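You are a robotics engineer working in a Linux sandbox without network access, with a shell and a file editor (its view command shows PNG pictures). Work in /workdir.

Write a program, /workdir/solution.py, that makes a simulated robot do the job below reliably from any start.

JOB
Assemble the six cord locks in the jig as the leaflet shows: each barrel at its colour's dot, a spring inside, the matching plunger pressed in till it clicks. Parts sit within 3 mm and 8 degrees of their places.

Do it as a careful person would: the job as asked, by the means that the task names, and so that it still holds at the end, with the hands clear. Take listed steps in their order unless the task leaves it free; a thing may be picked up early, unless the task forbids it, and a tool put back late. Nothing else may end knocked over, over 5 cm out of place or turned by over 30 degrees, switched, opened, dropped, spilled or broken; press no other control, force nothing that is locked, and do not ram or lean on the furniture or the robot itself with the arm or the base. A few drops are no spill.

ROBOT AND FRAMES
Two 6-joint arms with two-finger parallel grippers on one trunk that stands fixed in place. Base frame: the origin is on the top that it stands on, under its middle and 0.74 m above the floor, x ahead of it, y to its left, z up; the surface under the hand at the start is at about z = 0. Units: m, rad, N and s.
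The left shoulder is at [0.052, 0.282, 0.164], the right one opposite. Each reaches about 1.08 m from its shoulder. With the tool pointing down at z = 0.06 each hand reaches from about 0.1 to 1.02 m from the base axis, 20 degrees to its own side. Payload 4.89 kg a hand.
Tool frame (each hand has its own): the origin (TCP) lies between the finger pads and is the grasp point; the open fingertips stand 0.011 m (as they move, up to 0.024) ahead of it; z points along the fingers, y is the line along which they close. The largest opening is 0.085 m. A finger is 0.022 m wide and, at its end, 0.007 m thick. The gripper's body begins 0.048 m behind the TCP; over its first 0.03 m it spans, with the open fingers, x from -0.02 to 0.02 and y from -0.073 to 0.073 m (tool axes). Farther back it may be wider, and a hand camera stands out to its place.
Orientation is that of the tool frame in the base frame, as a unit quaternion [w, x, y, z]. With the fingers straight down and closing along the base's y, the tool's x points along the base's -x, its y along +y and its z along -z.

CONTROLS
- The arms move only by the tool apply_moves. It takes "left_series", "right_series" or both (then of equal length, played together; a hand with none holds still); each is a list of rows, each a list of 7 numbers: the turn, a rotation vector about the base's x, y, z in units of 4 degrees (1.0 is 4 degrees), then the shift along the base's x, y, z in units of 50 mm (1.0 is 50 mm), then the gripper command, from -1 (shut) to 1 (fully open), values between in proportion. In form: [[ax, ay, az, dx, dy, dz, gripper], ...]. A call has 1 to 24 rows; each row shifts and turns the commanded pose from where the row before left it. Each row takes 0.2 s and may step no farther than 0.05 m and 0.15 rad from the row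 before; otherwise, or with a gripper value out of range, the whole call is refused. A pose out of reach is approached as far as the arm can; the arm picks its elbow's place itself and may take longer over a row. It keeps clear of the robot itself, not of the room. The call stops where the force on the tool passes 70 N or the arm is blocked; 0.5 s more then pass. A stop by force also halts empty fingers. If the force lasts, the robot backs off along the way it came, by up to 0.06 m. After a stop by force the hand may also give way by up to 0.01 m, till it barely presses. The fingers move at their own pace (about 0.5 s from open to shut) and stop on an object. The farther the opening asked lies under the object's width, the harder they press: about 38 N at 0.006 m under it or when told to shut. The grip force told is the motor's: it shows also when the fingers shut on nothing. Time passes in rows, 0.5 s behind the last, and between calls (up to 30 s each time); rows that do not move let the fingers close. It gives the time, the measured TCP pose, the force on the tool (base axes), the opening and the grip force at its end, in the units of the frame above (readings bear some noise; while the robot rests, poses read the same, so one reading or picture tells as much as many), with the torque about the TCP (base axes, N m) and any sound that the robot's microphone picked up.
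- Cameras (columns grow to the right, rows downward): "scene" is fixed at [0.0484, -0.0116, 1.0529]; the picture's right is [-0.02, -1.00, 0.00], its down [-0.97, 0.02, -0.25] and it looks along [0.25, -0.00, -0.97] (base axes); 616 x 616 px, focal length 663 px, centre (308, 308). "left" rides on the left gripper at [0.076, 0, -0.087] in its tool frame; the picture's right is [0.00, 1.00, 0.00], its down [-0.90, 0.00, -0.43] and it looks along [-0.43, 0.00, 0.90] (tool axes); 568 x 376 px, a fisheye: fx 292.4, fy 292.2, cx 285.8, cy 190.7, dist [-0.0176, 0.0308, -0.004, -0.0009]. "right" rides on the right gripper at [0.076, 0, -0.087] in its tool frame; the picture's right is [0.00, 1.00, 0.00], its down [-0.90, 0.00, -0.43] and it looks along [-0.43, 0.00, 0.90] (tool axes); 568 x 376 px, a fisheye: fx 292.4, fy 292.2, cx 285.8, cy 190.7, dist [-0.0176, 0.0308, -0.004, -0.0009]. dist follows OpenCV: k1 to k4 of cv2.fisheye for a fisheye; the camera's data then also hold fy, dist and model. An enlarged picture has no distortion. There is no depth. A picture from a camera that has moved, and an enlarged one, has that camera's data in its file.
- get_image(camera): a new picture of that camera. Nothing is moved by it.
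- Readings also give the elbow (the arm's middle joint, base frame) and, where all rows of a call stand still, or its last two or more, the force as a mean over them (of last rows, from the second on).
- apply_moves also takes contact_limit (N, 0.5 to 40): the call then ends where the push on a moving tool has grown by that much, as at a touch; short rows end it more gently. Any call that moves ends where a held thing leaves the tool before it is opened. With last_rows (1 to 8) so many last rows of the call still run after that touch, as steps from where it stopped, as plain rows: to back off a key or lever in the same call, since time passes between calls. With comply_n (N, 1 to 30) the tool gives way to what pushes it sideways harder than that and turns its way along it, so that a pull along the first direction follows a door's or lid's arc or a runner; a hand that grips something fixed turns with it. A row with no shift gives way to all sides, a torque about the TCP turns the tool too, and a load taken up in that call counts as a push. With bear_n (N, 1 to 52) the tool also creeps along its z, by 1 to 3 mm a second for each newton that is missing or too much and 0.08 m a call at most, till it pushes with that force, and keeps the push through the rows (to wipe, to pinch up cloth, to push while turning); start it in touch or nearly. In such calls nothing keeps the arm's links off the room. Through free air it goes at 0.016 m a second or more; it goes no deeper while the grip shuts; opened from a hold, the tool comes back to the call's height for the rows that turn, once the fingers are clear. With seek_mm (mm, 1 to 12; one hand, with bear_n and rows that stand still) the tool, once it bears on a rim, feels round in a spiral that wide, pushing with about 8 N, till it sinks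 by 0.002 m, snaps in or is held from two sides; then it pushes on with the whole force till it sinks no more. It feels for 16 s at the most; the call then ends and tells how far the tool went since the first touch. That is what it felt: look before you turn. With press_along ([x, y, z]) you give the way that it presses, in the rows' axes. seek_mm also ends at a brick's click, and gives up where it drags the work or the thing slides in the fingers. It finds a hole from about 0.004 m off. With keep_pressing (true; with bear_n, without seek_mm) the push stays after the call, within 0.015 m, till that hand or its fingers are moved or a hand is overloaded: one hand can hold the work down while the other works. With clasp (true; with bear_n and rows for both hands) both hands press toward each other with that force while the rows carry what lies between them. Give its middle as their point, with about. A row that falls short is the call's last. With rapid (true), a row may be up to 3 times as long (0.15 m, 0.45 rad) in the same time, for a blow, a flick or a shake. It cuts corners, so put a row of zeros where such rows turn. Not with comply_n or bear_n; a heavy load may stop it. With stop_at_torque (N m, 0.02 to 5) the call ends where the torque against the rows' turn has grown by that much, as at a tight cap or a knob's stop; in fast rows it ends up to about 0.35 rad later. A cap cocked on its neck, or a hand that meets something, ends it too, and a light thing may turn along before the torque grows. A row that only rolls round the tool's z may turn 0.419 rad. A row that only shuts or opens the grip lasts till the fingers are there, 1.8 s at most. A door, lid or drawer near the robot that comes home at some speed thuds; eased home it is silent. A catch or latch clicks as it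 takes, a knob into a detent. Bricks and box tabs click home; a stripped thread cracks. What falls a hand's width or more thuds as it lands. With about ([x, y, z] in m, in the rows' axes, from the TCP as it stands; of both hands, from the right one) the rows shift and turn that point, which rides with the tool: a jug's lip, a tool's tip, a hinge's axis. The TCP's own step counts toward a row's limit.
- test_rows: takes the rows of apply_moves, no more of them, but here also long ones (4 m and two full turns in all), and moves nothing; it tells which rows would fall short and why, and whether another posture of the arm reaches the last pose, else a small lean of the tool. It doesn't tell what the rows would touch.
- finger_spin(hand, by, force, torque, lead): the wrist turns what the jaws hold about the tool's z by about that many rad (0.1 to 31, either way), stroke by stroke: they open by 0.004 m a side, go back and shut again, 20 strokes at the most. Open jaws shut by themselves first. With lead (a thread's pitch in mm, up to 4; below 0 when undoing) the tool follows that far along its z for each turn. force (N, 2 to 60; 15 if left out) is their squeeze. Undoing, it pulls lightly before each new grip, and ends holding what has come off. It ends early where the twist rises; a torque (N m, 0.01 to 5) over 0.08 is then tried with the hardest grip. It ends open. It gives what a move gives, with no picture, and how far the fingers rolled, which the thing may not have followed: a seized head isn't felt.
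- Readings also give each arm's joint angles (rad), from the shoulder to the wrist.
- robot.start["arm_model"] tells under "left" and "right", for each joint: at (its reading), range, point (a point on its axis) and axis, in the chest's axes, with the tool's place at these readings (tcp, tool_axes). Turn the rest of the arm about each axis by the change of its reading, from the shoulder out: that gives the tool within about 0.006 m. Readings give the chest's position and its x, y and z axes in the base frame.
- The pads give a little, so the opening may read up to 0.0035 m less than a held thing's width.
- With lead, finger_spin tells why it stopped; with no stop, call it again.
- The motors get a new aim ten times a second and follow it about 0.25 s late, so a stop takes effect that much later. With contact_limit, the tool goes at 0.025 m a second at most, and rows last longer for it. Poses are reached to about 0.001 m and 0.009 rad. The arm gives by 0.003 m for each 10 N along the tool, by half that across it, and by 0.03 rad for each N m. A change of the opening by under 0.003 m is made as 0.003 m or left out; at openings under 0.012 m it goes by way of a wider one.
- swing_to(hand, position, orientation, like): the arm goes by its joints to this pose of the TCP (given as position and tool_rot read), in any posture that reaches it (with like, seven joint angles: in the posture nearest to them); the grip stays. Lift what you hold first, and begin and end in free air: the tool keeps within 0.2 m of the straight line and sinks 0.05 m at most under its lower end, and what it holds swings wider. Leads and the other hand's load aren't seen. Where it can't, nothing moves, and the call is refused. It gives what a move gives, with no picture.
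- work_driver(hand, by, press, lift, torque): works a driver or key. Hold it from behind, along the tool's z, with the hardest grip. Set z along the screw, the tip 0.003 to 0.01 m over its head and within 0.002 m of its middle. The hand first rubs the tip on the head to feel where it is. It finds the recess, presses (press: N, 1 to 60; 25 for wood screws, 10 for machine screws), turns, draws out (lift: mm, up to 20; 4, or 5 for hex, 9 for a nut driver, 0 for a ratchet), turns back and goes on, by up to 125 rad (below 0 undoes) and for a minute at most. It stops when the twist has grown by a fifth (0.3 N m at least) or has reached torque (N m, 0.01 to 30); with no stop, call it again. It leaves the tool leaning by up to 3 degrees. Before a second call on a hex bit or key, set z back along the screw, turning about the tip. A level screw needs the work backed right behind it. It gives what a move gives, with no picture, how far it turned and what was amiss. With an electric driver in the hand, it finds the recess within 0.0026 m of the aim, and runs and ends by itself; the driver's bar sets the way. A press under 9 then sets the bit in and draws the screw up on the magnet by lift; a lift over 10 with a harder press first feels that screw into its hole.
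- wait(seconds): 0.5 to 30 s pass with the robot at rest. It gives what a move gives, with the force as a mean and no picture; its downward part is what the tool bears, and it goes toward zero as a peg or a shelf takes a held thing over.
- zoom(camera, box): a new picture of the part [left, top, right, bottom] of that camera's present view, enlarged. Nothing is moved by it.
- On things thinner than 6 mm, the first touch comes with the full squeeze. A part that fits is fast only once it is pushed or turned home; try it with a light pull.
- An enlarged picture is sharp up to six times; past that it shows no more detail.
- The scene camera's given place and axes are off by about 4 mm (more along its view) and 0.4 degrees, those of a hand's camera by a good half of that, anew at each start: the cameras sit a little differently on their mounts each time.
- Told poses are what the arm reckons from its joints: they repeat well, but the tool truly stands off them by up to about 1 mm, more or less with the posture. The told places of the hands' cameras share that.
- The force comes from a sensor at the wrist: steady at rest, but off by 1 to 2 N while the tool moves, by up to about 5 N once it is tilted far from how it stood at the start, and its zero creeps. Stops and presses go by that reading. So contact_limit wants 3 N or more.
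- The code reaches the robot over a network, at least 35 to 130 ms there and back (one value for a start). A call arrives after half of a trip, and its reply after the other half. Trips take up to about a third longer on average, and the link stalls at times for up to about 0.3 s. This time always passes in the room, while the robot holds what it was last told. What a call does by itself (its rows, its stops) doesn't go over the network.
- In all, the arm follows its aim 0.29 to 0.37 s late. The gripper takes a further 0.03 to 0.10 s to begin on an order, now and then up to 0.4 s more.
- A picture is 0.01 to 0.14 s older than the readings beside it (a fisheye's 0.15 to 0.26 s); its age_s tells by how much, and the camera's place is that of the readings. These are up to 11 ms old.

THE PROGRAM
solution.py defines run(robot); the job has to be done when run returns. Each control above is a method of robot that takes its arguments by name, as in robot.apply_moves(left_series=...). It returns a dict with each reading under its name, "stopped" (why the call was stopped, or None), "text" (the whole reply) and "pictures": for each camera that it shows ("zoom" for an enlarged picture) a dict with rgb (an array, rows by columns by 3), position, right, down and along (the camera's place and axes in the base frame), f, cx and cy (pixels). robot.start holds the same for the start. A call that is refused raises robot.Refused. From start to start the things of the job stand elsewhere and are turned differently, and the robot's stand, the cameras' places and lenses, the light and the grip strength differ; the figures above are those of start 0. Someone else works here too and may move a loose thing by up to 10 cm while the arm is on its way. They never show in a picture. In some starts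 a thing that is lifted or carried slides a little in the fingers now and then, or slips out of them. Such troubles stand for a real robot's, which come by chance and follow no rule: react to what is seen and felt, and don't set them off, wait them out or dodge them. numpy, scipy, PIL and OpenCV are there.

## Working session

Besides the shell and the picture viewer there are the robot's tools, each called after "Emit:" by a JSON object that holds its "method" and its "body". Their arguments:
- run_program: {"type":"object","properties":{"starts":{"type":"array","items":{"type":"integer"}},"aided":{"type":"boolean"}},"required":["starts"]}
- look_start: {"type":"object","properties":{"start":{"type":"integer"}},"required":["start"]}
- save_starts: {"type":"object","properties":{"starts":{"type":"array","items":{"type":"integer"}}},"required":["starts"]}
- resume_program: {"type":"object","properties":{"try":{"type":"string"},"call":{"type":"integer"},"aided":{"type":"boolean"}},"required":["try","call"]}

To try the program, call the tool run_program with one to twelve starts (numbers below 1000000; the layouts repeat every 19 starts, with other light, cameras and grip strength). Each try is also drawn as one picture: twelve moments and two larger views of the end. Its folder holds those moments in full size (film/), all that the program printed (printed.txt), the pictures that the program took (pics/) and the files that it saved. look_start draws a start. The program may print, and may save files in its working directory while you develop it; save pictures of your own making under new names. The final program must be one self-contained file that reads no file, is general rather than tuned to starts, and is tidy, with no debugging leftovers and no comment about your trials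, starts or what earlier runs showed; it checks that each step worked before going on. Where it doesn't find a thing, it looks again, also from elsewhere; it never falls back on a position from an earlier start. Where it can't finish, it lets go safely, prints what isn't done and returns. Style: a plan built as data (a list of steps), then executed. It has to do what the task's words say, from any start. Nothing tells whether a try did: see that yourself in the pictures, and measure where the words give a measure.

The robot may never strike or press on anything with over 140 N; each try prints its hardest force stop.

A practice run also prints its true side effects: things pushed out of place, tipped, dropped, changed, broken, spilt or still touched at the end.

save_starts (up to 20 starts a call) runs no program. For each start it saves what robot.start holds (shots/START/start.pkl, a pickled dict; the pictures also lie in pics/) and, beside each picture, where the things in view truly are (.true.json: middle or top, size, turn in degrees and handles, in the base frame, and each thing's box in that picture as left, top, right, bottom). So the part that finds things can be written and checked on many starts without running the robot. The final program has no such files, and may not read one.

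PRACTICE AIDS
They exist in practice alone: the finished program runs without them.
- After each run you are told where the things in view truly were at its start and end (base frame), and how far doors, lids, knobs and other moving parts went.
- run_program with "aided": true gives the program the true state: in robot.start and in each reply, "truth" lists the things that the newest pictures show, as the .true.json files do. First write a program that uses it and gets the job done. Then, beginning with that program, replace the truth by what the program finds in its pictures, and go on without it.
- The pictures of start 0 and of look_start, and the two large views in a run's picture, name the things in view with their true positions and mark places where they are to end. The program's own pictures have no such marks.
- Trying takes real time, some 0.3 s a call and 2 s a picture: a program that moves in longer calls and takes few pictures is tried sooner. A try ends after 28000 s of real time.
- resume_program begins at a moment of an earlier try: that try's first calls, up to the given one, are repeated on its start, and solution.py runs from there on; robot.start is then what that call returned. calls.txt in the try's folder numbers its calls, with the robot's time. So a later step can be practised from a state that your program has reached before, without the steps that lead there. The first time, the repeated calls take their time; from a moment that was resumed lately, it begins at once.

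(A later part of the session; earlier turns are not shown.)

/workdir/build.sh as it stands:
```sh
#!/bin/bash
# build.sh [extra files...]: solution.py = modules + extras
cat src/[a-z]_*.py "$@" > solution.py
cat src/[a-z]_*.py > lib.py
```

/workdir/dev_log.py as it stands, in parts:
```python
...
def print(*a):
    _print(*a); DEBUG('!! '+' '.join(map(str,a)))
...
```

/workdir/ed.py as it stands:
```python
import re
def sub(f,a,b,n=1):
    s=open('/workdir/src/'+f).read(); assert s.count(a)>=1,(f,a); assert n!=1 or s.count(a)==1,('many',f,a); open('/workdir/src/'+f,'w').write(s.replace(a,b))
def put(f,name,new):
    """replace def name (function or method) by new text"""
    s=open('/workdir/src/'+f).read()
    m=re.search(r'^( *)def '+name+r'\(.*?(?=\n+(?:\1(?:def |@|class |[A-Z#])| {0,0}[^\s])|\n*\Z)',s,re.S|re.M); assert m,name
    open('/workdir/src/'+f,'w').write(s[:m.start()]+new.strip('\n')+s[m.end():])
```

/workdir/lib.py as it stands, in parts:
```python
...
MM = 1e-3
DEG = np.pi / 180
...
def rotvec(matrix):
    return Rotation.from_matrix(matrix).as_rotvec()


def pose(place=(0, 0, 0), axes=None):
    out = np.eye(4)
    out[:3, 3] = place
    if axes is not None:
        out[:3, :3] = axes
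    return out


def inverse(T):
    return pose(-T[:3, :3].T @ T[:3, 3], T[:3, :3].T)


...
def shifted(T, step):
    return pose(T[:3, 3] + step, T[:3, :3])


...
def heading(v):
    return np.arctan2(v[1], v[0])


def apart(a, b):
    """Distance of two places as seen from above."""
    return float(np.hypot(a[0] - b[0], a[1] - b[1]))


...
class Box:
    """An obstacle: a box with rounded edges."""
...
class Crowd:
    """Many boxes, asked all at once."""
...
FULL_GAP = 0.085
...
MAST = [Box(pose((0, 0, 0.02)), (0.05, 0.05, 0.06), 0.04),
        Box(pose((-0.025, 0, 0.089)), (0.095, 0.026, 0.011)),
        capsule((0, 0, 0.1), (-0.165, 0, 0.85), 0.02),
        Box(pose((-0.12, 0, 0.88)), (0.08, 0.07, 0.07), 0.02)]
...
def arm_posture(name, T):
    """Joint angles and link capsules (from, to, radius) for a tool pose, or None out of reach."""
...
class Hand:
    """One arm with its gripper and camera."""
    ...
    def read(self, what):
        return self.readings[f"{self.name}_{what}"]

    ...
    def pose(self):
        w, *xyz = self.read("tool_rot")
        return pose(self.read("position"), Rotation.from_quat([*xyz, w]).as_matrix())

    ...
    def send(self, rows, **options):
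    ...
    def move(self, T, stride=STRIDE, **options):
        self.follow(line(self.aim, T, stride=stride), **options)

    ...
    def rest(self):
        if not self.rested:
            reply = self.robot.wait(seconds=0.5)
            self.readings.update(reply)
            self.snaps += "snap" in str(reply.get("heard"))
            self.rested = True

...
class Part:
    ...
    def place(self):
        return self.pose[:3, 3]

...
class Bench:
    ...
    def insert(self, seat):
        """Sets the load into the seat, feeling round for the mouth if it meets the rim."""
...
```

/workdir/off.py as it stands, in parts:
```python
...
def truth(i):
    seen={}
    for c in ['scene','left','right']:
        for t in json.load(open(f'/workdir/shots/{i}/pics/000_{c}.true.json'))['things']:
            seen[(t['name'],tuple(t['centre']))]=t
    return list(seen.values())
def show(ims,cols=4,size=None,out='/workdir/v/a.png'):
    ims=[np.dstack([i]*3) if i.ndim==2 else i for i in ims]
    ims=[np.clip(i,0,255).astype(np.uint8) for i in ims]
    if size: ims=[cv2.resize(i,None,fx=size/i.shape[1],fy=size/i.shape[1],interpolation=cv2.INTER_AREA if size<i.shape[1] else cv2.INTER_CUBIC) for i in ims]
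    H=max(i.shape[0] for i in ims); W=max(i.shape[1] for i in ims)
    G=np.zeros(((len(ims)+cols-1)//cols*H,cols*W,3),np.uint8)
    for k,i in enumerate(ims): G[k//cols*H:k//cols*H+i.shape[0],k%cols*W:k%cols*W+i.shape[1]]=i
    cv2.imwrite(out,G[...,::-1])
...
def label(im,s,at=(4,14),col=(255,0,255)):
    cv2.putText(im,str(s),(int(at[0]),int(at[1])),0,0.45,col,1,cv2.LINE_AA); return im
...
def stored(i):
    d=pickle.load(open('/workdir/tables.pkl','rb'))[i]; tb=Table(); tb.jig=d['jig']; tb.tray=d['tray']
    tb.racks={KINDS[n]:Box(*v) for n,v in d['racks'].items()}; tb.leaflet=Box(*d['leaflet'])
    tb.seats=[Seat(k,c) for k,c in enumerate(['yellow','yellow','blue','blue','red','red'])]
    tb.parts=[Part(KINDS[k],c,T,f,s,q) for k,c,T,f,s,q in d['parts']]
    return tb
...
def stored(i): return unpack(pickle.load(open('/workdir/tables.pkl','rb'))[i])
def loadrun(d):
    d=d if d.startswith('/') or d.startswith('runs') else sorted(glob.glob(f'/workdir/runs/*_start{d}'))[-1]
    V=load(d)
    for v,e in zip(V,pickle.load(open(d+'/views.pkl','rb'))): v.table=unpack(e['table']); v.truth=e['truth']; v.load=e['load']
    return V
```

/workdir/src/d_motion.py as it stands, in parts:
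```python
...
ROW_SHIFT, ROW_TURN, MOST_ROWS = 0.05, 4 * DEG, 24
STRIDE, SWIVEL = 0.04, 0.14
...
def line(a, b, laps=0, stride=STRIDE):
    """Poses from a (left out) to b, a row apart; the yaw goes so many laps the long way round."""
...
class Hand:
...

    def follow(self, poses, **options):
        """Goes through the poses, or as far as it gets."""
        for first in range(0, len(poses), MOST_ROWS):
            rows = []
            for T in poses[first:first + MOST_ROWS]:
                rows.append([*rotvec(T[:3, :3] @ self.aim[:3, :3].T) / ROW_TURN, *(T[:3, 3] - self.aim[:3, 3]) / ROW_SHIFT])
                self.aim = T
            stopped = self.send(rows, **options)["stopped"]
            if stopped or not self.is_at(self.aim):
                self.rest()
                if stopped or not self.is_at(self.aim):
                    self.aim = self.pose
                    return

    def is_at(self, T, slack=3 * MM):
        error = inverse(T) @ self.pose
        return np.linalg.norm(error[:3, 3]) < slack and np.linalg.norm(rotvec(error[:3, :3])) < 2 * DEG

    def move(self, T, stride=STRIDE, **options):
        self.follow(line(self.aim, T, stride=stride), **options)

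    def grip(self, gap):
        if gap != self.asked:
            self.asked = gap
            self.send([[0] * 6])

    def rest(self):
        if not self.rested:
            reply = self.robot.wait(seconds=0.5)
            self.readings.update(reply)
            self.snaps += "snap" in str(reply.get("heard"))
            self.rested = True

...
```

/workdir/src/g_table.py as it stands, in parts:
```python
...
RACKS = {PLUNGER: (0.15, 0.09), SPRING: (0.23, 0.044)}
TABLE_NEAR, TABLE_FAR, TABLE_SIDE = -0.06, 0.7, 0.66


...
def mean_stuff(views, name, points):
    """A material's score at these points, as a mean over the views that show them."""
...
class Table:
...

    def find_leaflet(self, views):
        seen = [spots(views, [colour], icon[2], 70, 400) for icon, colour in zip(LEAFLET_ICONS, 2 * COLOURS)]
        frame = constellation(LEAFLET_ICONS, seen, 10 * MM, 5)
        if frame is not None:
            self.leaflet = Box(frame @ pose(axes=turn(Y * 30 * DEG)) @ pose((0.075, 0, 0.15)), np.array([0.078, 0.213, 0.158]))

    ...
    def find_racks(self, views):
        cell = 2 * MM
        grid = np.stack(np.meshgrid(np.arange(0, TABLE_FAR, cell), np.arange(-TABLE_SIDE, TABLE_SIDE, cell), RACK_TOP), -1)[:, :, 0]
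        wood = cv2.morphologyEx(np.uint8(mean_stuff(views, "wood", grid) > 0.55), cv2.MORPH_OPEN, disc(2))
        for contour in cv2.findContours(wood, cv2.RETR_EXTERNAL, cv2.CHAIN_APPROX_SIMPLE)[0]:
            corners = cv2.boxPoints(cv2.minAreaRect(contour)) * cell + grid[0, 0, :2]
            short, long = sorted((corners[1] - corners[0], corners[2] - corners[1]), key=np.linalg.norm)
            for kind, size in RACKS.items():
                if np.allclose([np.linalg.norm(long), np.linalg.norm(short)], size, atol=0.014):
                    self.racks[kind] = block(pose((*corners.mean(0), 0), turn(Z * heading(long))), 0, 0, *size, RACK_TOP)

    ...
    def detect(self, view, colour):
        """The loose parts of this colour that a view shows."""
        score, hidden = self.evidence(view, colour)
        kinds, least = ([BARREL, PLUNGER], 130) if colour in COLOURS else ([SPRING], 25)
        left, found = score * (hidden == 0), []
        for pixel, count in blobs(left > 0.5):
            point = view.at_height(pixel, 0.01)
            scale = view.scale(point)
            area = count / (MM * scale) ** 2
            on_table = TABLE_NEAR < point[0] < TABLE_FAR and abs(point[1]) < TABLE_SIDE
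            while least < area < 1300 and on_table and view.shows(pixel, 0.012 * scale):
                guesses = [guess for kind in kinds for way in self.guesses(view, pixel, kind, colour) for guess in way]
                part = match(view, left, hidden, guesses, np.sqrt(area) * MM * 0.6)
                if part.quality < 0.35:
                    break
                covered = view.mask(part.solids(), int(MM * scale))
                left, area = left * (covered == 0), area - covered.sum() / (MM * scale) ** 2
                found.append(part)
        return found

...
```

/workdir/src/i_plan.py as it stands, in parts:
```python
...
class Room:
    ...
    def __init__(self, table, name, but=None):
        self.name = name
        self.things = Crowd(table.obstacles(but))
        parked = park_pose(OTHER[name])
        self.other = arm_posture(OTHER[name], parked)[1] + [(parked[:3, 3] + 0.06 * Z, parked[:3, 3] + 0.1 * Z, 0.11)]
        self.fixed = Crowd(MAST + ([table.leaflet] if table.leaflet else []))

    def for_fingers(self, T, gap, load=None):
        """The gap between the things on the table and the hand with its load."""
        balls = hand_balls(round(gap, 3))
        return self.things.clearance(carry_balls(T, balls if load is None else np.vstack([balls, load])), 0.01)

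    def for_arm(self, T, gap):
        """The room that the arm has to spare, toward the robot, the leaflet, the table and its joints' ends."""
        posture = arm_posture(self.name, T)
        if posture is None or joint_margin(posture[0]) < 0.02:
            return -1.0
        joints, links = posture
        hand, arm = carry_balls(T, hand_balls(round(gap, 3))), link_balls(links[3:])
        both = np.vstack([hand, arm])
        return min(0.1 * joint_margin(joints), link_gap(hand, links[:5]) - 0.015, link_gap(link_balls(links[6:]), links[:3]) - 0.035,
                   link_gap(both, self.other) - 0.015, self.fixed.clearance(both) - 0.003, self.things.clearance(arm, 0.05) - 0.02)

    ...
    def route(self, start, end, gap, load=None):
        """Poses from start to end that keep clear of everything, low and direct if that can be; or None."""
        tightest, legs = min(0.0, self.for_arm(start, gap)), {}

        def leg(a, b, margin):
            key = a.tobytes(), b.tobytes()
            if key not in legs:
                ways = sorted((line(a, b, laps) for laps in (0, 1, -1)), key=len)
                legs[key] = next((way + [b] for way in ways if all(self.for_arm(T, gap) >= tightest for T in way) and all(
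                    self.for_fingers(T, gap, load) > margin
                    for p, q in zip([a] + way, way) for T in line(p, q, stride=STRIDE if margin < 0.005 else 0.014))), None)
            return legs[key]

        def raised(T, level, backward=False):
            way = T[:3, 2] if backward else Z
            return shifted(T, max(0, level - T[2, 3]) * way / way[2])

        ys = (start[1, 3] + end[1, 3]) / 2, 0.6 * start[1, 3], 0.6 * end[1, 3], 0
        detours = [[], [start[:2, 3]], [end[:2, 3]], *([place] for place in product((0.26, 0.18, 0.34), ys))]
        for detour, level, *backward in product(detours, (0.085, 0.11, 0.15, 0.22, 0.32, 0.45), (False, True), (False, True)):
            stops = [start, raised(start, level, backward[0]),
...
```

View /workdir/start0/pics/000_scene.png

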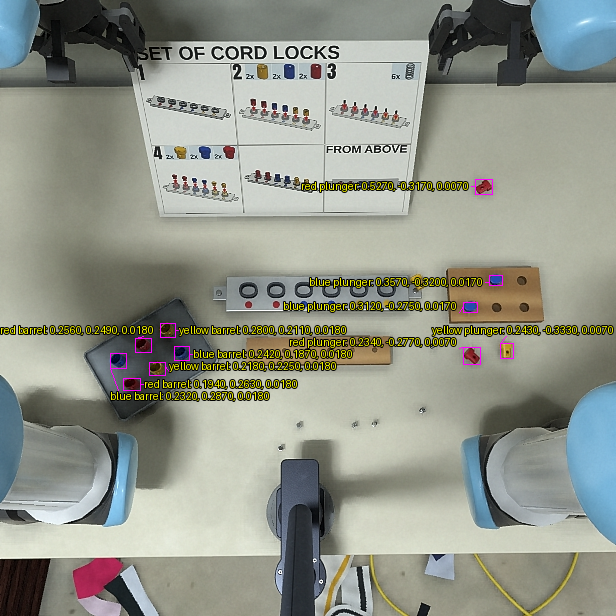

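```bash
cd /workdir && grep -v search runs/015_start15/log.txt | sed -n 128,175p | cut -c1-200; cat > /tmp/a.py <<'E'
exec(open('off.py').read())
V=loadrun('runs/015_start15'); v=V[16]
k,c,held,goal=v.load
np.set_printoptions(precision=6)
print(repr(goal@inverse(held)), v.tool, v.hand, v.gap)
E
python3 /tmp/a.py; cat exp_base.py | head -40
```

```text
[590 v59 c454] content 5 share 1.00 off 0.8 1 dark 0.11 ring 5.1
[590 v59 c454] yellow plunger for seat 1 (yellow) at [ 253.6 -275.3   16.5] left c1.0 -90/0>-90/-0 
[600 v60 c459] refit [-1.   0.5 -0. ] -8 q 1.00
[606 v60 c464] grip gap 14.7 of 14.9 F 26.1 off [ 0.7 -0.   0.9]
[611 v61 c468] held [-0.  -0.1  0.3] [ 0.   1.2 -0.5] share 0.94
[611 v61 c468] seat [-0.1  0.6 -0. ] share 0.86
[615 v61 c471] feel 0.0 0.0 short 0.5 of 8.0
[619 v62 c476] content 0 share 0.41 off 0.4 5 dark 1.04 ring -0.0
[619 v62 c476] !! fit the plunger at seat 1 (yellow): it does not sit in its seat
[988 v127 c700] >> apply_moves heard=None stopped=stopped in row 12 (right hand): the arm was blocked (hand on something outside); the commanded pose is now the measured one
[1015 v131 c714] >> apply_moves heard=None stopped=stopped in row 12 (right hand): the arm was blocked (hand on something outside); the commanded pose is now the measured one
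[1045 v136 c733] >> apply_moves heard=None stopped=stopped in row 13 (right hand): the arm was blocked (hand on something outside); the commanded pose is now the measured one
[1077 v139 c748] >> apply_moves heard=None stopped=stopped in row 13 (right hand): the arm was blocked (hand on something outside); the commanded pose is now the measured one
[1099 v142 c761] >> apply_moves heard=None stopped=stopped in row 12 (right hand): the arm was blocked (hand on something outside); the commanded pose is now the measured one
[1107 v142 c764] >> apply_moves heard=None stopped=stopped in row 12 (left hand): the arm was blocked (hand on something outside); the commanded pose is now the measured one
[1128 v144 c774] >> apply_moves heard=None stopped=stopped in row 13 (left hand): the arm was blocked (hand on something outside); the commanded pose is now the measured one
[1136 v145 c779] >> apply_moves heard=None stopped=stopped in row 7 (left hand): the arm was blocked (hand on something outside); the commanded pose is now the measured one
[1158 v148 c790] inspect yellow plunger -> yellow plunger [402.9 -46.8   6.4] axis [0.8 0.5 0.2] x [-0.5  0.9 -0.1] q 0.96
[1158 v148 c790] yellow plunger for seat 1 (yellow) at [402.9 -46.8   6.4] right c3.0 31/30>7/-50 
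[1165 v149 c794] refit [-0.2  0.2 -0. ] 0 q 0.98
[1172 v149 c799] grip gap 19.5 of 19.9 F 24.2 off [-0.8 -0.  -0.2]
[1177 v150 c803] held [ 0. -0.  0.] [ 0. -0.  0.] share 0.00
[1177 v150 c803] seat [2.2 0.4 0. ] share 0.70
[1177 v150 c804] >> apply_moves heard=snap stopped=None
[1182 v150 c807] feel 0.0 0.0 short 7.8 of 6.5
[1187 v150 c811] feel 1.8000000000000003 0.0 short 7.3 of 6.5
[1191 v150 c815] feel -1.8000000000000003 0.0 short 6.8 of 6.5
[1195 v150 c819] feel 0.0 1.5 short 7.3 of 6.5
[1200 v150 c823] feel 0.0 -1.5 short 7.2 of 6.5
[1204 v150 c827] feel 3.5 0.0 short 7.9 of 6.5
[1208 v150 c831] feel -3.5 0.0 short 7.3 of 6.5
[1212 v151 c835] held [0. 0. 0.] [-0.  0.  0.] share 0.00
[1212 v151 c835] seat [0.9 0.7 0. ] share 0.43
[1215 v151 c838] feel 0.0 0.0 short 7.0 of 6.5
[1220 v151 c842] feel 1.8000000000000003 0.0 short 7.4 of 6.5
[1224 v151 c846] feel -1.8000000000000003 0.0 short 7.0 of 6.5
[1228 v151 c850] feel 0.0 1.5 short 7.1 of 6.5
[1232 v151 c854] feel 0.0 -1.5 short 6.8 of 6.5
[1237 v151 c858] feel 3.5 0.0 short 7.7 of 6.5
[1241 v151 c862] feel -3.5 0.0 short 6.9 of 6.5
[1245 v152 c866] held [ 0. -0.  0.] [-0.  0.  0.] share 0.00
[1245 v152 c866] seat [1.1 0.3 0. ] share 0.46
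[1248 v152 c869] feel 0.0 0.0 short 6.9 of 6.5
[1253 v152 c873] feel 1.8000000000000003 0.0 short 7.4 of 6.5
[1257 v152 c877] feel -1.8000000000000003 0.0 short 6.9 of 6.5
[1261 v152 c881] feel 0.0 1.5 short 6.8 of 6.5
[1266 v152 c885] feel 0.0 -1.5 short 7.5 of 6.5
[1270 v152 c889] feel 3.5 0.0 short 10.7 of 6.5
array([[-0.001816,  0.999998, -0.      ,  0.344367],
       [ 0.999998,  0.001816, -0.      , -0.04259 ],
       [-0.      , -0.      , -1.      ,  0.049601],
       [ 0.      ,  0.      ,  0.      ,  1.      ]]) [[-0.00712   0.999968 -0.003657  0.3452  ]
 [ 0.999974  0.007115 -0.0014   -0.0439  ]
 [-0.001374 -0.003667 -0.999992  0.0846  ]
 [ 0.        0.        0.        1.      ]] left 0.0147


def oval(a,b,z,n=2.5,k=32):
    t=np.linspace(0,2*np.pi,k,endpoint=False); c,s=np.cos(t),np.sin(t)
    return np.c_[a*np.sign(c)*abs(c)**(2/n),b*np.sign(s)*abs(s)**(2/n),np.full(k,z)]*MM
BAR=[np.vstack([oval(10,7.5,13.4),oval(10,7.5,-13.2)])]
PLU=[np.vstack([oval(9.3,6.8,11.5),oval(10,7.5,10.8),oval(10,7.5,3.5)]),np.vstack([oval(7.25,4.7,3.5),oval(7.25,4.7,-10.2),oval(6,3.5,-11.5)])]
np.set_printoptions(precision=2,suppress=True,linewidth=160)
def cube(p,h): return np.array(p)+h*np.array([[x,y,z] for x in(-1,1) for y in(-1,1) for z in(-1,1)])
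def setup(robot):
    rd=dict(robot.start); H={n:Hand(robot,n,rd) for n in SIDE}
    for h in H.values():
        h.mount,sh=measure_mount(h.look(carry(h.pose,[[0,0.06,0.012],[0,-0.06,0.012]]))); print('mount',(h.mount-CAMERA_MOUNT)[:3,3]*1000,sh)
    for h in H.values(): h.move(shifted(h.pose,[0,0,0.1]))
    for n in ('left','right'): H[n].move(park_pose(n))
    return H
def at(p,yaw,gap,lean=0):
    A=tool_axes(yaw,lean); return pose(np.array(p)-A[:,2]*tip(gap),A)
def st(h,tag,r=None):
    h.rest()
    print(tag,'t',round(h.readings['t'],1),'pos',h.pose[:3,3]*1000,'F',np.array(h.read('force')),'T',np.array(h.read('torque')),'gap',h.gap,h.read('finger_force'),'STOP' if (r or {}).get('stopped') else '')
DOTS=['yellow','yellow','blue','blue','red','red']
def jigfit(v,J):
    S=[Sight(v,[oval(6,6,12,2)+[0,(k-2.5)*0.045,0]],stuff(v,c),behind_fingers(v)) for k,c in enumerate(DOTS)]
    T,sh=fit(J,S,[5*MM,5*MM,0,0,0,0.01]); print('jig',T[:3,3]*1000,heading(T[:3,0])/DEG,sh); return T
def seat(J,k): return carry(J,[0.023,(k-2.5)*0.045,0.012])
def wire(view,point):
    mm=MM*view.scale(point)
    g=np.log(view.rgb.astype(np.float32).sum(-1)+60)
    fine=smooth(g,max(0.7,0.12*mm)); e=abs(fine-smooth(g,max(1.4,0.3*mm)))
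    e=smooth(e,max(0.7,0.12*mm))
    s=np.clip((e-2*np.median(e)-0.01)/0.02,0,1)
    return cv2.morphologyEx(s,cv2.MORPH_CLOSE,disc(1.5*mm))
SP=[np.vstack([oval(4,4,8,2),oval(4,4,-8,2)])]
def resume(robot,mounts):
    rd=dict(robot.start); robot.start.setdefault('pictures',{})
    for n in SIDE: robot.start['pictures'][n]=robot.get_image(camera=n)['pictures'][n]
    H={n:Hand(robot,n,rd) for n in SIDE}
    for n,m in mounts.items(): H[n].mount=shifted(CAMERA_MOUNT,np.array(m)*MM)
    return H
```

```bash
cd /workdir && cat > exp4.py <<'E'


np.set_printoptions(precision=1,suppress=True,linewidth=160)
def run(robot):
    rd=dict(robot.start); rd.update(robot.wait(seconds=0.5))
    robot.start['pictures']={'left':None}
    h=Hand(robot,'left',rd); h.asked=0.0149-0.0045
    tool=np.array([[-0.001816,0.999998,0,0.344367],[0.999998,0.001816,0,-0.04259],[0,0,-1,0.049601],[0,0,0,1]])
    h.aim=shifted(tool,0.035*Z); tool=shifted(tool,[0,0.0005,0])
    out=open('log.txt','w')
    def st(tag,T,r=None):
        h.rest(); print(tag,'t',round(rd['t'],1),'d',(h.pose[:3,3]-T[:3,3])*1000,'F',np.array(h.read('force')),'rot',rotvec(h.pose[:3,:3]@T[:3,:3].T)/DEG,'g',h.gap,(r or {}).get('stopped') and r['stopped'][:60],file=out)
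    for method in 'ABC':
        for dx,dy in ((0,0),(1.5,0),(0,-1.5),(-2.5,0),(0,2.5),(2,-2)):
            aim=shifted(tool,np.array([dx,dy,0])*MM)
            h.move(shifted(aim,0.014*Z)); st(f'{method} {dx} {dy} above',shifted(tool,0.014*Z))
            if method=='A':
                h.move(shifted(aim,-MM*Z),stride=5*MM,contact_limit=14); r=None
            elif method=='B':
                h.move(shifted(aim,0.011*Z))
                r=h.send([[0]*6]*8,bear_n=10,comply_n=2); h.rest(); h.aim=h.pose
            else:
                h.move(shifted(aim,0.011*Z))
                r=h.send([[0]*6]*2,bear_n=12,seek_mm=4); print(r['text'][-400:] if dx==2 else '',file=out); h.rest(); h.aim=h.pose
            st('   end',tool,r)
            h.move(shifted(h.aim,(tool[2,3]+0.02-h.aim[2,3])*Z))
            if h.read('finger_force')<4: print('lost',file=out); return
E
./build.sh exp4.py
```

```text
(no output)
```

Emit:
{"method": "resume_program", "body": {"try": "015_start15", "call": 56}}

```text
start 15: the program ran to its end; ended at 210 s after 108 calls; force stops 0; side effects: cl barrel is still touched; picture: runs/016_start15/film.png
truly, at the start (base frame, m): red barrel middle [0.396, 0.375, 0.018], turned -87.0 degrees; small spring middle [0.156, 0.174, 0.008], turned 178.0 degrees; red barrel middle [0.355, 0.424, 0.018], turned -109.0 degrees; small spring middle [0.136, 0.009, 0.008], turned -89.0 degrees; blue barrel middle [0.348, 0.334, 0.018], turned -92.0 degrees; small spring middle [0.294, 0.135, 0.008], turned -37.0 degrees; blue barrel middle [0.4, 0.42, 0.018], turned -75.0 degrees; small spring middle [0.14, 0.071, 0.008], turned 54.0 degrees; yellow barrel middle [0.351, 0.379, 0.018], turned -101.0 degrees; small spring middle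 [0.18, -0.061, 0.008], turned -161.0 degrees; yellow barrel middle [0.393, 0.33, 0.018], turned -84.0 degrees; small spring middle [0.114, 0.061, 0.008], turned 16.0 degrees; red plunger middle [0.259, -0.231, 0.017], turned -98.0 degrees; red plunger middle [0.518, -0.207, 0.007], turned -112.0 degrees; blue plunger middle [0.322, -0.092, 0.008], turned 76.0 degrees; blue plunger middle [0.454, -0.214, 0.007], turned 164.0 degrees
truly, at the end (base frame, m): red barrel middle [0.396, 0.375, 0.018], turned -87.0 degrees; red barrel middle [0.355, 0.424, 0.018], turned -109.0 degrees; blue barrel middle [0.348, 0.334, 0.018], turned -92.0 degrees; small spring middle [0.294, 0.135, 0.008], turned -37.0 degrees; blue barrel middle [0.4, 0.42, 0.018], turned -75.0 degrees; yellow barrel middle [0.345, -0.042, 0.046], turned 84.0 degrees; small spring middle [0.18, -0.061, 0.008], turned -161.0 degrees; yellow barrel middle [0.393, 0.33, 0.018], turned -84.0 degrees; red plunger middle [0.259, -0.231, 0.017], turned -98.0 degrees; red plunger middle [0.518, -0.207, 0.007], turned -112.0 degrees; blue plunger middle [0.322, -0.092, 0.008], turned 76.0 degrees; blue plunger middle [0.454, -0.214, 0.007], turned 164.0 degrees; yellow plunger middle [0.253, -0.275, 0.017], turned -98.0 degrees; yellow plunger middle [0.403, -0.047, 0.007], turned 120.0 degrees; spring holder middle [0.245, 0.07, 0.007], turned -90.0 degrees; plunger holder middle [0.282, -0.234, 0.008], turned -98.0 degrees
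```

```bash
cd /workdir && cat runs/016_start15/log.txt
```

```text
A 0 0 above t 76.3 d [ 0.5 -1.8 -0.5] F [-0.2  0.1  0.1] rot [-0.2 -0.  -0.1] g 0.0147 None
   end t 79.1 d [ 0.8 -1.2  7.3] F [-0.5  0.5  0.2] rot [ 0.   0.  -0.1] g 0.0147 None
A 1.5 0 above t 82.0 d [ 1.  -0.1  0.4] F [-0.1  0.4  0.1] rot [-0.2 -0.   0.4] g 0.0147 None
   end t 84.8 d [ 0.6 -0.8  7.2] F [-2.9 -0.7  1.7] rot [-0.2  0.3  0.4] g 0.0147 None
A 0 -1.5 above t 87.8 d [ 1.1 -1.3 -0.4] F [ 0.  -0.1  0.5] rot [ 0.4 -0.2 -0.1] g 0.0147 None
   end t 90.5 d [ 1.  -1.6  7.9] F [-0.1  0.3  0.4] rot [ 0.4 -0.1 -0.1] g 0.0147 None
A -2.5 0 above t 93.5 d [-3.3  0.5 -0.2] F [ 0.1 -0.3 -0.1] rot [-0.2 -0.4 -0.1] g 0.0147 None
   end t 96.1 d [-3.2  0.4  9.8] F [ 0.1 -0.3 -0.3] rot [-0.2 -0.4 -0.1] g 0.0147 None
A 0 2.5 above t 99.1 d [ 0.1  2.6 -0.2] F [0.5 0.2 0.3] rot [ 0.   0.  -0.1] g 0.0147 None
   end t 101.8 d [0.1 2.2 9.8] F [-0.3  0.2  0.3] rot [ 0.   0.  -0.1] g 0.0147 None
A 2 -2 above t 104.8 d [ 2.  -1.7 -0. ] F [0.1 0.2 0.2] rot [ 0.   0.  -0.1] g 0.0147 None
   end t 107.5 d [ 1.6 -1.4  8.1] F [-3.4 -1.2  1.4] rot [-0.2  0.3 -0.1] g 0.0147 None
B 0 0 above t 110.5 d [ 0.7 -0.   0.5] F [ 0.3 -0.3  0.1] rot [0.  0.  0.4] g 0.0147 None
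   end t 114.9 d [ 0.4 -0.8  0.1] F [-2.1  1.8 11.2] rot [-0.2  0.1  0.4] g 0.0147 None
B 1.5 0 above t 118.9 d [ 1.5 -0.4 -0. ] F [ 0.1  0.1 -0.3] rot [ 0.   0.  -0.1] g 0.0147 None
   end t 123.3 d [ 0.4 -0.8 -0. ] F [-1.6  2.2  8.7] rot [-0.2  0.1 -0. ] g 0.0147 None
B 0 -1.5 above t 127.5 d [ 0.4 -1.7 -0. ] F [0.1 0.  0.2] rot [ 0.1 -0.1 -0.1] g 0.0147 None
   end t 131.8 d [-0.1 -0.9  2.9] F [2.5 0.2 0.2] rot [ 0.2 -0.3  0.1] g 0.0147 None
B -2.5 0 above t 134.9 d [-2.1  0.1  0.9] F [0.  0.2 0.3] rot [-0.2  0.5 -0.1] g 0.0147 None
   end t 139.2 d [-2.4 -0.2 10. ] F [0.3 1.  9.8] rot [-0.4  0.4 -0.1] g 0.0147 None
B 0 2.5 above t 143.4 d [0.1 3.4 0.4] F [ 0.6 -0.2  0. ] rot [ 0.1 -0.1 -0.1] g 0.0147 None
   end t 147.8 d [0.  3.2 9.8] F [ 0.4  0.7 10.3] rot [ 0.2 -0.2 -0.1] g 0.0147 None
B 2 -2 above t 151.9 d [ 2.9 -1.6 -0.2] F [-0.3  0.4  0. ] rot [ 0.1 -0.1  0.4] g 0.0147 None
   end t 156.3 d [ 0.7 -1.3  7.5] F [-3.6  2.6 10.1] rot [ 0.2 -0.1  0.5] g 0.0147 None
C 0 0 above t 160.5 d [-0.2  0.1 -0.5] F [ 0.6  0.1 -0.1] rot [ 0.1 -0.1 -0.1] g 0.0147 None

   end t 165.8 d [ 0.3 -0.6 -0.2] F [0.1 0.1 0.2] rot [-0.4 -0.1  0.4] g 0.0147 stopped in row 2 (left hand): it sank and bears again, or is
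C 1.5 0 above t 168.8 d [1.4 0.2 0.3] F [ 0.2  0.3 -0.4] rot [ 0.  -0.3 -0.1] g 0.0147 None

   end t 173.9 d [ 0.2 -0.3 -0.1] F [ 0.1 -0.1  1. ] rot [-0.3 -0.2  0.4] g 0.0147 stopped in row 2 (left hand): it sank and bears again, or is
C 0 -1.5 above t 176.9 d [-0.2 -1.5 -0.3] F [ 0.1  0.  -0.3] rot [-0.1  0.2 -0.1] g 0.0147 None

   end t 182.3 d [ 0.  -0.4 -0.1] F [0.2 0.4 1. ] rot [-0.1 -0.1  0.5] g 0.0147 stopped in row 2 (left hand): it sank and bears again, or is
C -2.5 0 above t 185.3 d [-2.4 -0.1 -0.2] F [0.4 0.6 0.3] rot [-0.1 -0.1  0.1] g 0.0147 None

   end t 190.6 d [-0.1 -0.3 -0.2] F [ 0.5 -0.1  0.8] rot [-0.1 -0.1  0.1] g 0.0147 stopped in row 2 (left hand): it sank and bears again, or is
C 0 2.5 above t 193.7 d [-0.5  2.1 -0.1] F [ 0.4 -0.2  0.2] rot [-0.1 -0.1  0.1] g 0.0147 None

   end t 199.4 d [ 0.  -0.4 -0.1] F [0.1 0.4 0.7] rot [-0.2 -0.1  0.1] g 0.0147 stopped in row 2 (left hand): it sank and bears again, or is
C 2 -2 above t 202.4 d [ 1.4 -2.  -0.2] F [ 0.7  0.2 -0.2] rot [-0.2 -0.1  0.1] g 0.0147 None
0.002]
right_elbow: [-0.028, -0.4129, 0.5799]
left joints allow a turn about the tool's z of: [2.269, -3.84]
the left tool went since the first touch: [-0.0015, 0.0013, -0.0091]
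chest position: [0.0, 0.0, 0.164]
chest axes: [[1.0, 0.0, 0.0], [0.0, 1.0, 0.0], [0.0, 0.0, 1.0]]
stopped in row 2 (left hand): it sank and bears again, or is held from two sides; the commanded pose is now the measured one
   end t 209.2 d [ 0.1 -0.5 -0.3] F [ 0.6 -0.1  0.5] rot [ 0.2  0.  -0. ] g 0.0147 stopped in row 2 (left hand): it sank and bears again, or is
```

```bash
cd /workdir
cat > /tmp/a.py <<'E'
exec(open('off.py').read())
V=loadrun('runs/015_start15')
np.set_printoptions(precision=1)
for k in (44,47,50,53,56,59,62):
    v=V[k]; T=v.truth if isinstance(v.truth,list) else v.truth
    c=v.focus
    print(k,v.tag,[(t['name'],np.array(t['centre'])*1000,t.get('turn')) for t in T if apart(t['centre'],c)<0.015])
print(V[44].truth[0])
show([label(V[k].rgb.copy(),f'{k} {V[k].tag}') for k in (43,46,49,52,55,58,61,150)],4,380)
E
python3 /tmp/a.py
```

```text
44 note [('small spring', array([345., -42.,  22.]), None), ('yellow barrel', array([345., -42.,  26.]), None)]
47 note [('small spring', array([344.,   2.,  22.]), None), ('yellow barrel', array([345.,   2.,  26.]), None)]
50 note [('blue barrel', array([345.,  48.,  26.]), None), ('small spring', array([345.,  48.,  22.]), None)]
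53 note [('small spring', array([346.,  93.,  22.]), None), ('blue barrel', array([345.,  93.,  26.]), None)]
56 note [('red barrel', array([345., 138.,  26.]), None), ('small spring', array([345., 138.,  22.]), None)]
59 note [('red barrel', array([345., 182.,  26.]), None), ('small spring', array([344., 182.,  22.]), None)]
62 note [('small spring', array([345., -42.,  22.]), None), ('yellow barrel', array([345., -43.,  26.]), None)]
{'name': 'red barrel', 'centre': [0.345, 0.182, 0.026], 'size': [0.02, 0.015, 0.027], 'yaw': -90.0, 'tilt': 0, 'foot_top_z': [0.012, 0.039]}
```

View /workdir/v/a.png

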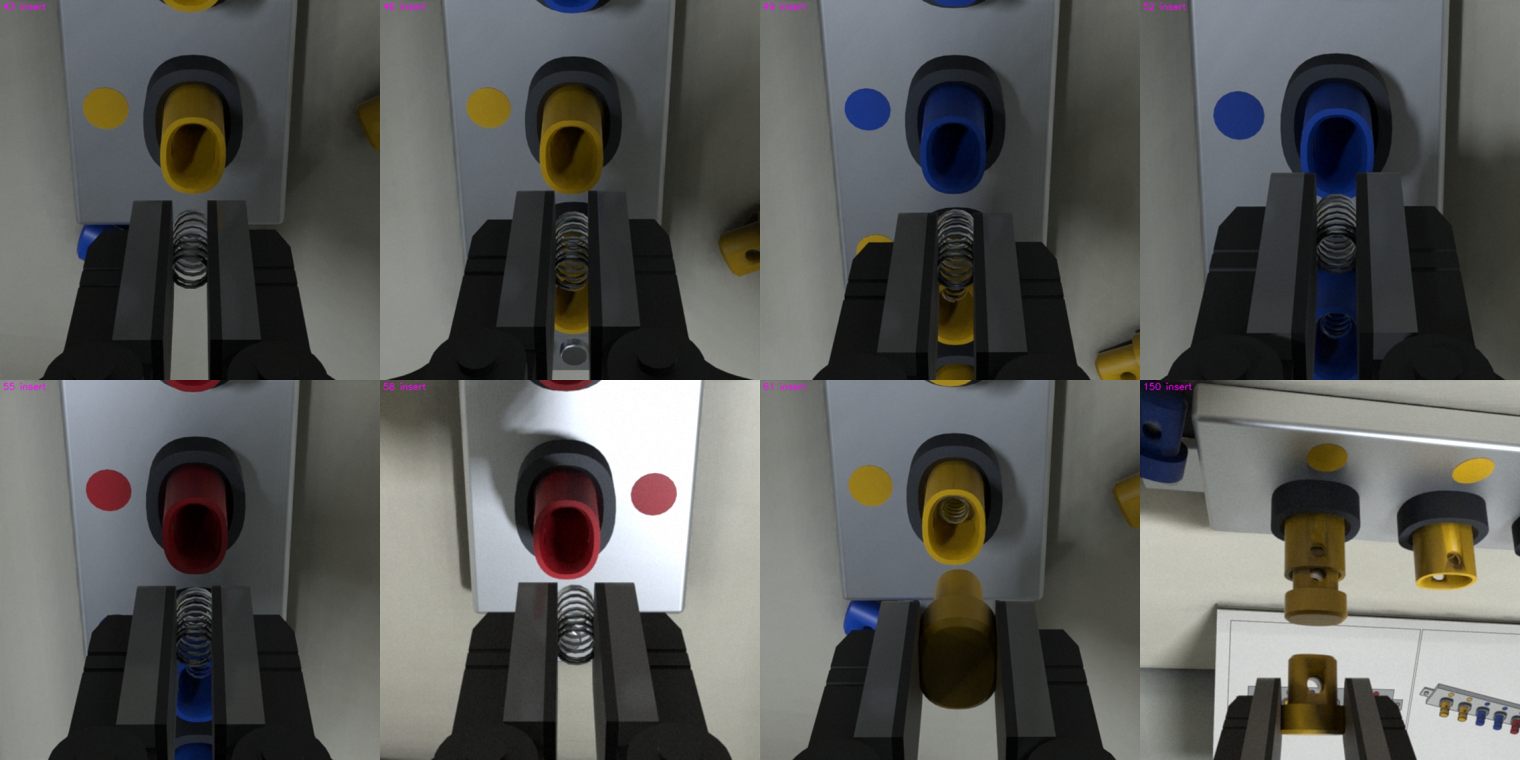

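```bash
cd /workdir && cp -r src /tmp/src_ctx3 && cat > /tmp/e1.py <<'E'
import sys; sys.path.insert(0,'/workdir')
from ed import *
# ---- motion
put('d_motion.py','send','''
    def take_in(self, reply):
        self.readings.update(reply)
        self.snaps += "snap" in str(reply.get("heard"))
        return reply["stopped"]

    def send(self, rows, **options):
        """Plays the rows; returns why they were stopped, if they were."""
        grip = float(np.clip(2 * self.asked / FULL_GAP - 1, -1, 1))
        series = [[*map(float, row), grip] for row in rows]
        self.rested = False
        return self.take_in(self.robot.apply_moves(**{f"{self.name}_series": series}, **options))
''')
put('d_motion.py','follow','''
    def follow(self, poses, **options):
        """Goes through the poses, or as far as it gets; returns why it was stopped, if it was."""
        for first in range(0, len(poses), MOST_ROWS):
            way = [self.aim, *poses[first:first + MOST_ROWS]]
            stopped = self.send([[*rotvec(b[:3, :3] @ a[:3, :3].T) / ROW_TURN, *(b[:3, 3] - a[:3, 3]) / ROW_SHIFT]
                                 for a, b in zip(way, way[1:])], **options)
            self.aim = way[-1]
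            if stopped or not self.is_at(self.aim):
                self.rest()
                if stopped or not self.is_at(self.aim):
                    self.aim = self.pose
                    return stopped
''')
put('d_motion.py','move','''
    def move(self, T, stride=STRIDE, **options):
        return self.follow(line(self.aim, T, stride=stride), **options)

    def bear(self, force, rows, **options):
        """Pushes straight down with this force."""
        self.send([[0] * 6] * rows, bear_n=force, press_along=[0, 0, -1], **options)
        self.rest()
        self.aim = self.pose
''')
put('d_motion.py','rest','''
    def rest(self):
        if not self.rested:
            self.take_in(self.robot.wait(seconds=0.5))
            self.rested = True
''')
sub('d_motion.py','def is_at(self, T, slack=3 * MM):','def is_at(self, T):')
sub('d_motion.py','< slack and','< 3 * MM and')
# ---- room
sub('g_table.py','TABLE_NEAR, TABLE_FAR, TABLE_SIDE = -0.06, 0.7, 0.66','TABLE_NEAR, TABLE_FAR, TABLE_SIDE = -0.06, 0.7, 0.66\nJIG_TO_WALL, JIG_TO_SIDE = 0.39, 0.63')
sub('g_table.py','''    def find_leaflet(self, views):''','''    def covers(self, points):
        """Whether these points are over the table."""
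        x, y = np.moveaxis(points - self.jig[:3, 3], -1, 0)[:2]
        return (points[..., 0] > TABLE_NEAR) & (x < JIG_TO_WALL) & (abs(y) < JIG_TO_SIDE)

    def bounds(self):
        """The wall behind the table, the ends of the room for work, and the leaflet."""
        wall = 0.62 if self.jig is None else self.jig[0, 3] + JIG_TO_WALL
        boxes = [Box(pose(place), np.ones(3)) for place in ((wall + 1, 0, 0), (0, 1.75, 0), (0, -1.75, 0))]
        return boxes + ([self.leaflet] if self.leaflet else [])

    def find_leaflet(self, views):''')
sub('g_table.py','np.uint8(mean_stuff(views, "wood", grid) > 0.55)','np.uint8((mean_stuff(views, "wood", grid) > 0.55) & self.covers(grid))')
sub('g_table.py','''            on_table = TABLE_NEAR < point[0] < TABLE_FAR and abs(point[1]) < TABLE_SIDE
            while least < area < 1300 and on_table and''','''            while least < area < 1300 and self.covers(point) and''')
sub('i_plan.py','Crowd(MAST + ([table.leaflet] if table.leaflet else []))','Crowd(MAST + table.bounds())')
sub('i_plan.py','toward the robot, the leaflet, the table and','toward the robot, its surroundings and')
sub('i_plan.py','''        tightest, legs = min(0.0, self.for_arm(start, gap)), {}

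        def leg(a, b, margin):
            key = a.tobytes(), b.tobytes()
            if key not in legs:
                ways = sorted((line(a, b, laps) for laps in (0, 1, -1)), key=len)
                legs[key] = next((way + [b] for way in ways if all(self.for_arm(T, gap) >= tightest for T in way) and all(
                    self.for_fingers(T, gap, load) > margin
                    for p, q in zip([a] + way, way) for T in line(p, q, stride=STRIDE if margin < 0.005 else 0.014))), None)
            return legs[key]
''','''        tightest, legs = np.clip(self.for_arm(start, gap), -0.02, 0), {}

        def passable(way, margin):
            if any(self.for_arm(T, gap) < tightest for T in way[1:]):
                return False
            rolls = [posture[0][5] for posture in (arm_posture(self.name, T) for T in way) if posture]
            between = (T for a, b in zip(way, way[1:]) for T in line(a, b, stride=STRIDE if margin < 0.005 else 0.014))
            return np.all(abs(np.diff(rolls)) < 1) and all(self.for_fingers(T, gap, load) > margin for T in between)

        def leg(a, b, margin):
            key = a.tobytes(), b.tobytes()
            if key not in legs:
                ways = sorted((line(a, b, laps) for laps in (0, 1, -1)), key=len)
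                legs[key] = next((way + [b] for way in ways if passable([a] + way, margin)), None)
            return legs[key]
''')
E
python3 /tmp/e1.py && cat > /tmp/a.py <<'E'
exec(open('off.py').read())
for i in range(19):
    tb=stored(i); print(i,np.round(tb.jig[:2,3],3),round(heading(tb.jig[:3,0])/DEG),'leaflet',np.round((inverse(tb.jig)@tb.leaflet.frame)[:2,3],3), 'parts x',np.round([min(p.place[0] for p in tb.parts),max(p.place[0] for p in tb.parts)],2),'y-jig',np.round([min(p.place[1] for p in tb.parts),max(p.place[1] for p in tb.parts)]-tb.jig[1,3],2))
E
python3 /tmp/a.py; cat t_plan.py | head -50
```

```text
0 [ 0.322 -0.033] 0 leaflet [0.293 0.054] parts x [0.09 0.53] y-jig [-0.3   0.32]
1 [ 0.272 -0.03 ] 0 leaflet [0.297 0.1  ] parts x [0.09 0.5 ] y-jig [-0.48  0.3 ]
2 [0.272 0.12 ] -1 leaflet [0.272 0.145] parts x [0.06 0.41] y-jig [-0.38  0.34]
3 [ 0.323 -0.034] 0 leaflet [ 0.27  -0.053] parts x [0.11 0.46] y-jig [-0.34  0.34]
4 [0.321 0.07 ] 0 leaflet [ 0.285 -0.001] parts x [0.15 0.41] y-jig [-0.37  0.32]
5 [0.272 0.019] 0 leaflet [0.303 0.06 ] parts x [0.09 0.4 ] y-jig [-0.34  0.38]
6 [0.271 0.019] 0 leaflet [ 0.281 -0.047] parts x [0.09 0.45] y-jig [-0.35  0.35]
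7 [0.27  0.021] 0 leaflet [ 0.32 -0.08] parts x [0.1  0.38] y-jig [-0.32  0.37]
8 [0.323 0.071] 1 leaflet [0.3  0.02] parts x [0.18 0.49] y-jig [-0.44  0.34]
9 [0.221 0.07 ] 0 leaflet [0.286 0.095] parts x [0.04 0.39] y-jig [-0.33  0.36]
10 [ 0.273 -0.079] 0 leaflet [0.285 0.001] parts x [0.08 0.39] y-jig [-0.34  0.38]
11 [ 0.272 -0.031] 0 leaflet [0.309 0.1  ] parts x [0.07 0.34] y-jig [-0.35  0.39]
12 [0.223 0.02 ] 0 leaflet [0.302 0.033] parts x [0.09 0.34] y-jig [-0.42  0.35]
13 [ 0.322 -0.029] 0 leaflet [ 0.303 -0.08 ] parts x [0.17 0.53] y-jig [-0.36  0.32]
14 [0.272 0.069] 0 leaflet [ 0.312 -0.002] parts x [0.11 0.4 ] y-jig [-0.34  0.37]
15 [0.32 0.07] 0 leaflet [0.308 0.049] parts x [0.11 0.52] y-jig [-0.35  0.35]
16 [ 0.321 -0.031] 0 leaflet [ 0.313 -0.04 ] parts x [0.13 0.49] y-jig [-0.43  0.35]
17 [0.272 0.02 ] 0 leaflet [0.28  0.126] parts x [0.09 0.39] y-jig [-0.38  0.35]
18 [0.323 0.069] 0 leaflet [ 0.261 -0.055] parts x [0.17 0.46] y-jig [-0.43  0.38]
exec(open('off.py').read())
def desc(T):
    y,t=split_yaw(T[:3,:3]); return f"{wrap(y)/DEG:.0f}/{t[1]/DEG:.0f}"
def simulate(i,verbose=False):
    tb=stored(i); busy='left'; at={n:park_pose(n) for n in SIDE}; out=[]; worst=0
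    for kind in (BARREL,SPRING,PLUNGER):
        for seat in tb.seats:
            c=[p for p in tb.parts if p.kind is kind and p.colour in (seat.colour,'steel')]
            if not c: out.append('missing'); seat.holds.append(kind); continue
            part=c[0]
            for n in range(3):
                t0=time.time(); g=Planner(tb,part,busy,[]).plan(seat); dt=time.time()-t0
                if g.cost==np.inf: out.append(f'NONE {part} {part.place*1000}'); break
                if g.hand!=busy:
                    if Room(tb,busy).route(at[busy],park_pose(busy),0.03) is None: out.append('NOPARK')
                    at[busy]=park_pose(busy); busy=g.hand
                R=Room(tb,busy,part); end=g.goal@inverse(g.held); t0=time.time()
                r1=R.route(at[busy],shifted(g.tool,HOVER*Z),g.opening); load=carry_balls(g.held,balls_along(-Z*0.004,Z*0.004,0.01,0.01))
                r2=R.route(shifted(g.tool,HOVER*Z),shifted(end,0.025*Z),g.width,load); dr=time.time()-t0
                at[busy]=shifted(end,HOVER*Z)
                s=f"{kind.name[0]}{seat.index}{g.hand[0].upper()} c{g.cost:.1f} {desc(g.tool)}>{desc(end)} o{(g.opening-g.width)*1000:.0f} h{(g.held@np.r_[0,0,np.mean(kind.handle),1])[0]*1000:.0f},{(tip(g.width)-(g.held@np.r_[0,0,np.mean(kind.handle),1])[2])*1000:.1f} {'' if g.direct else 'STAGE'+str((g.goal[:2,3]*1000).round())} r{len(r1) if r1 else 'NO'},{len(r2) if r2 else 'NO'} t{dt:.1f},{dr:.1f}"
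                if verbose or not g.direct or g.cost>4 or not r1 or not r2 or dt+dr>3: out.append(s+f' @{(part.place[:2]*1000).round()}')
                if g.direct: break
                part.pose=g.goal
            tb.parts.remove(part); seat.holds.append(kind)
    return out
if __name__=='__main__':
    v='-v' in sys.argv
    for i in [int(a) for a in sys.argv[1:] if a!='-v'] or range(19):
        print(i,*simulate(i,v),sep='\n   ',flush=True)
```

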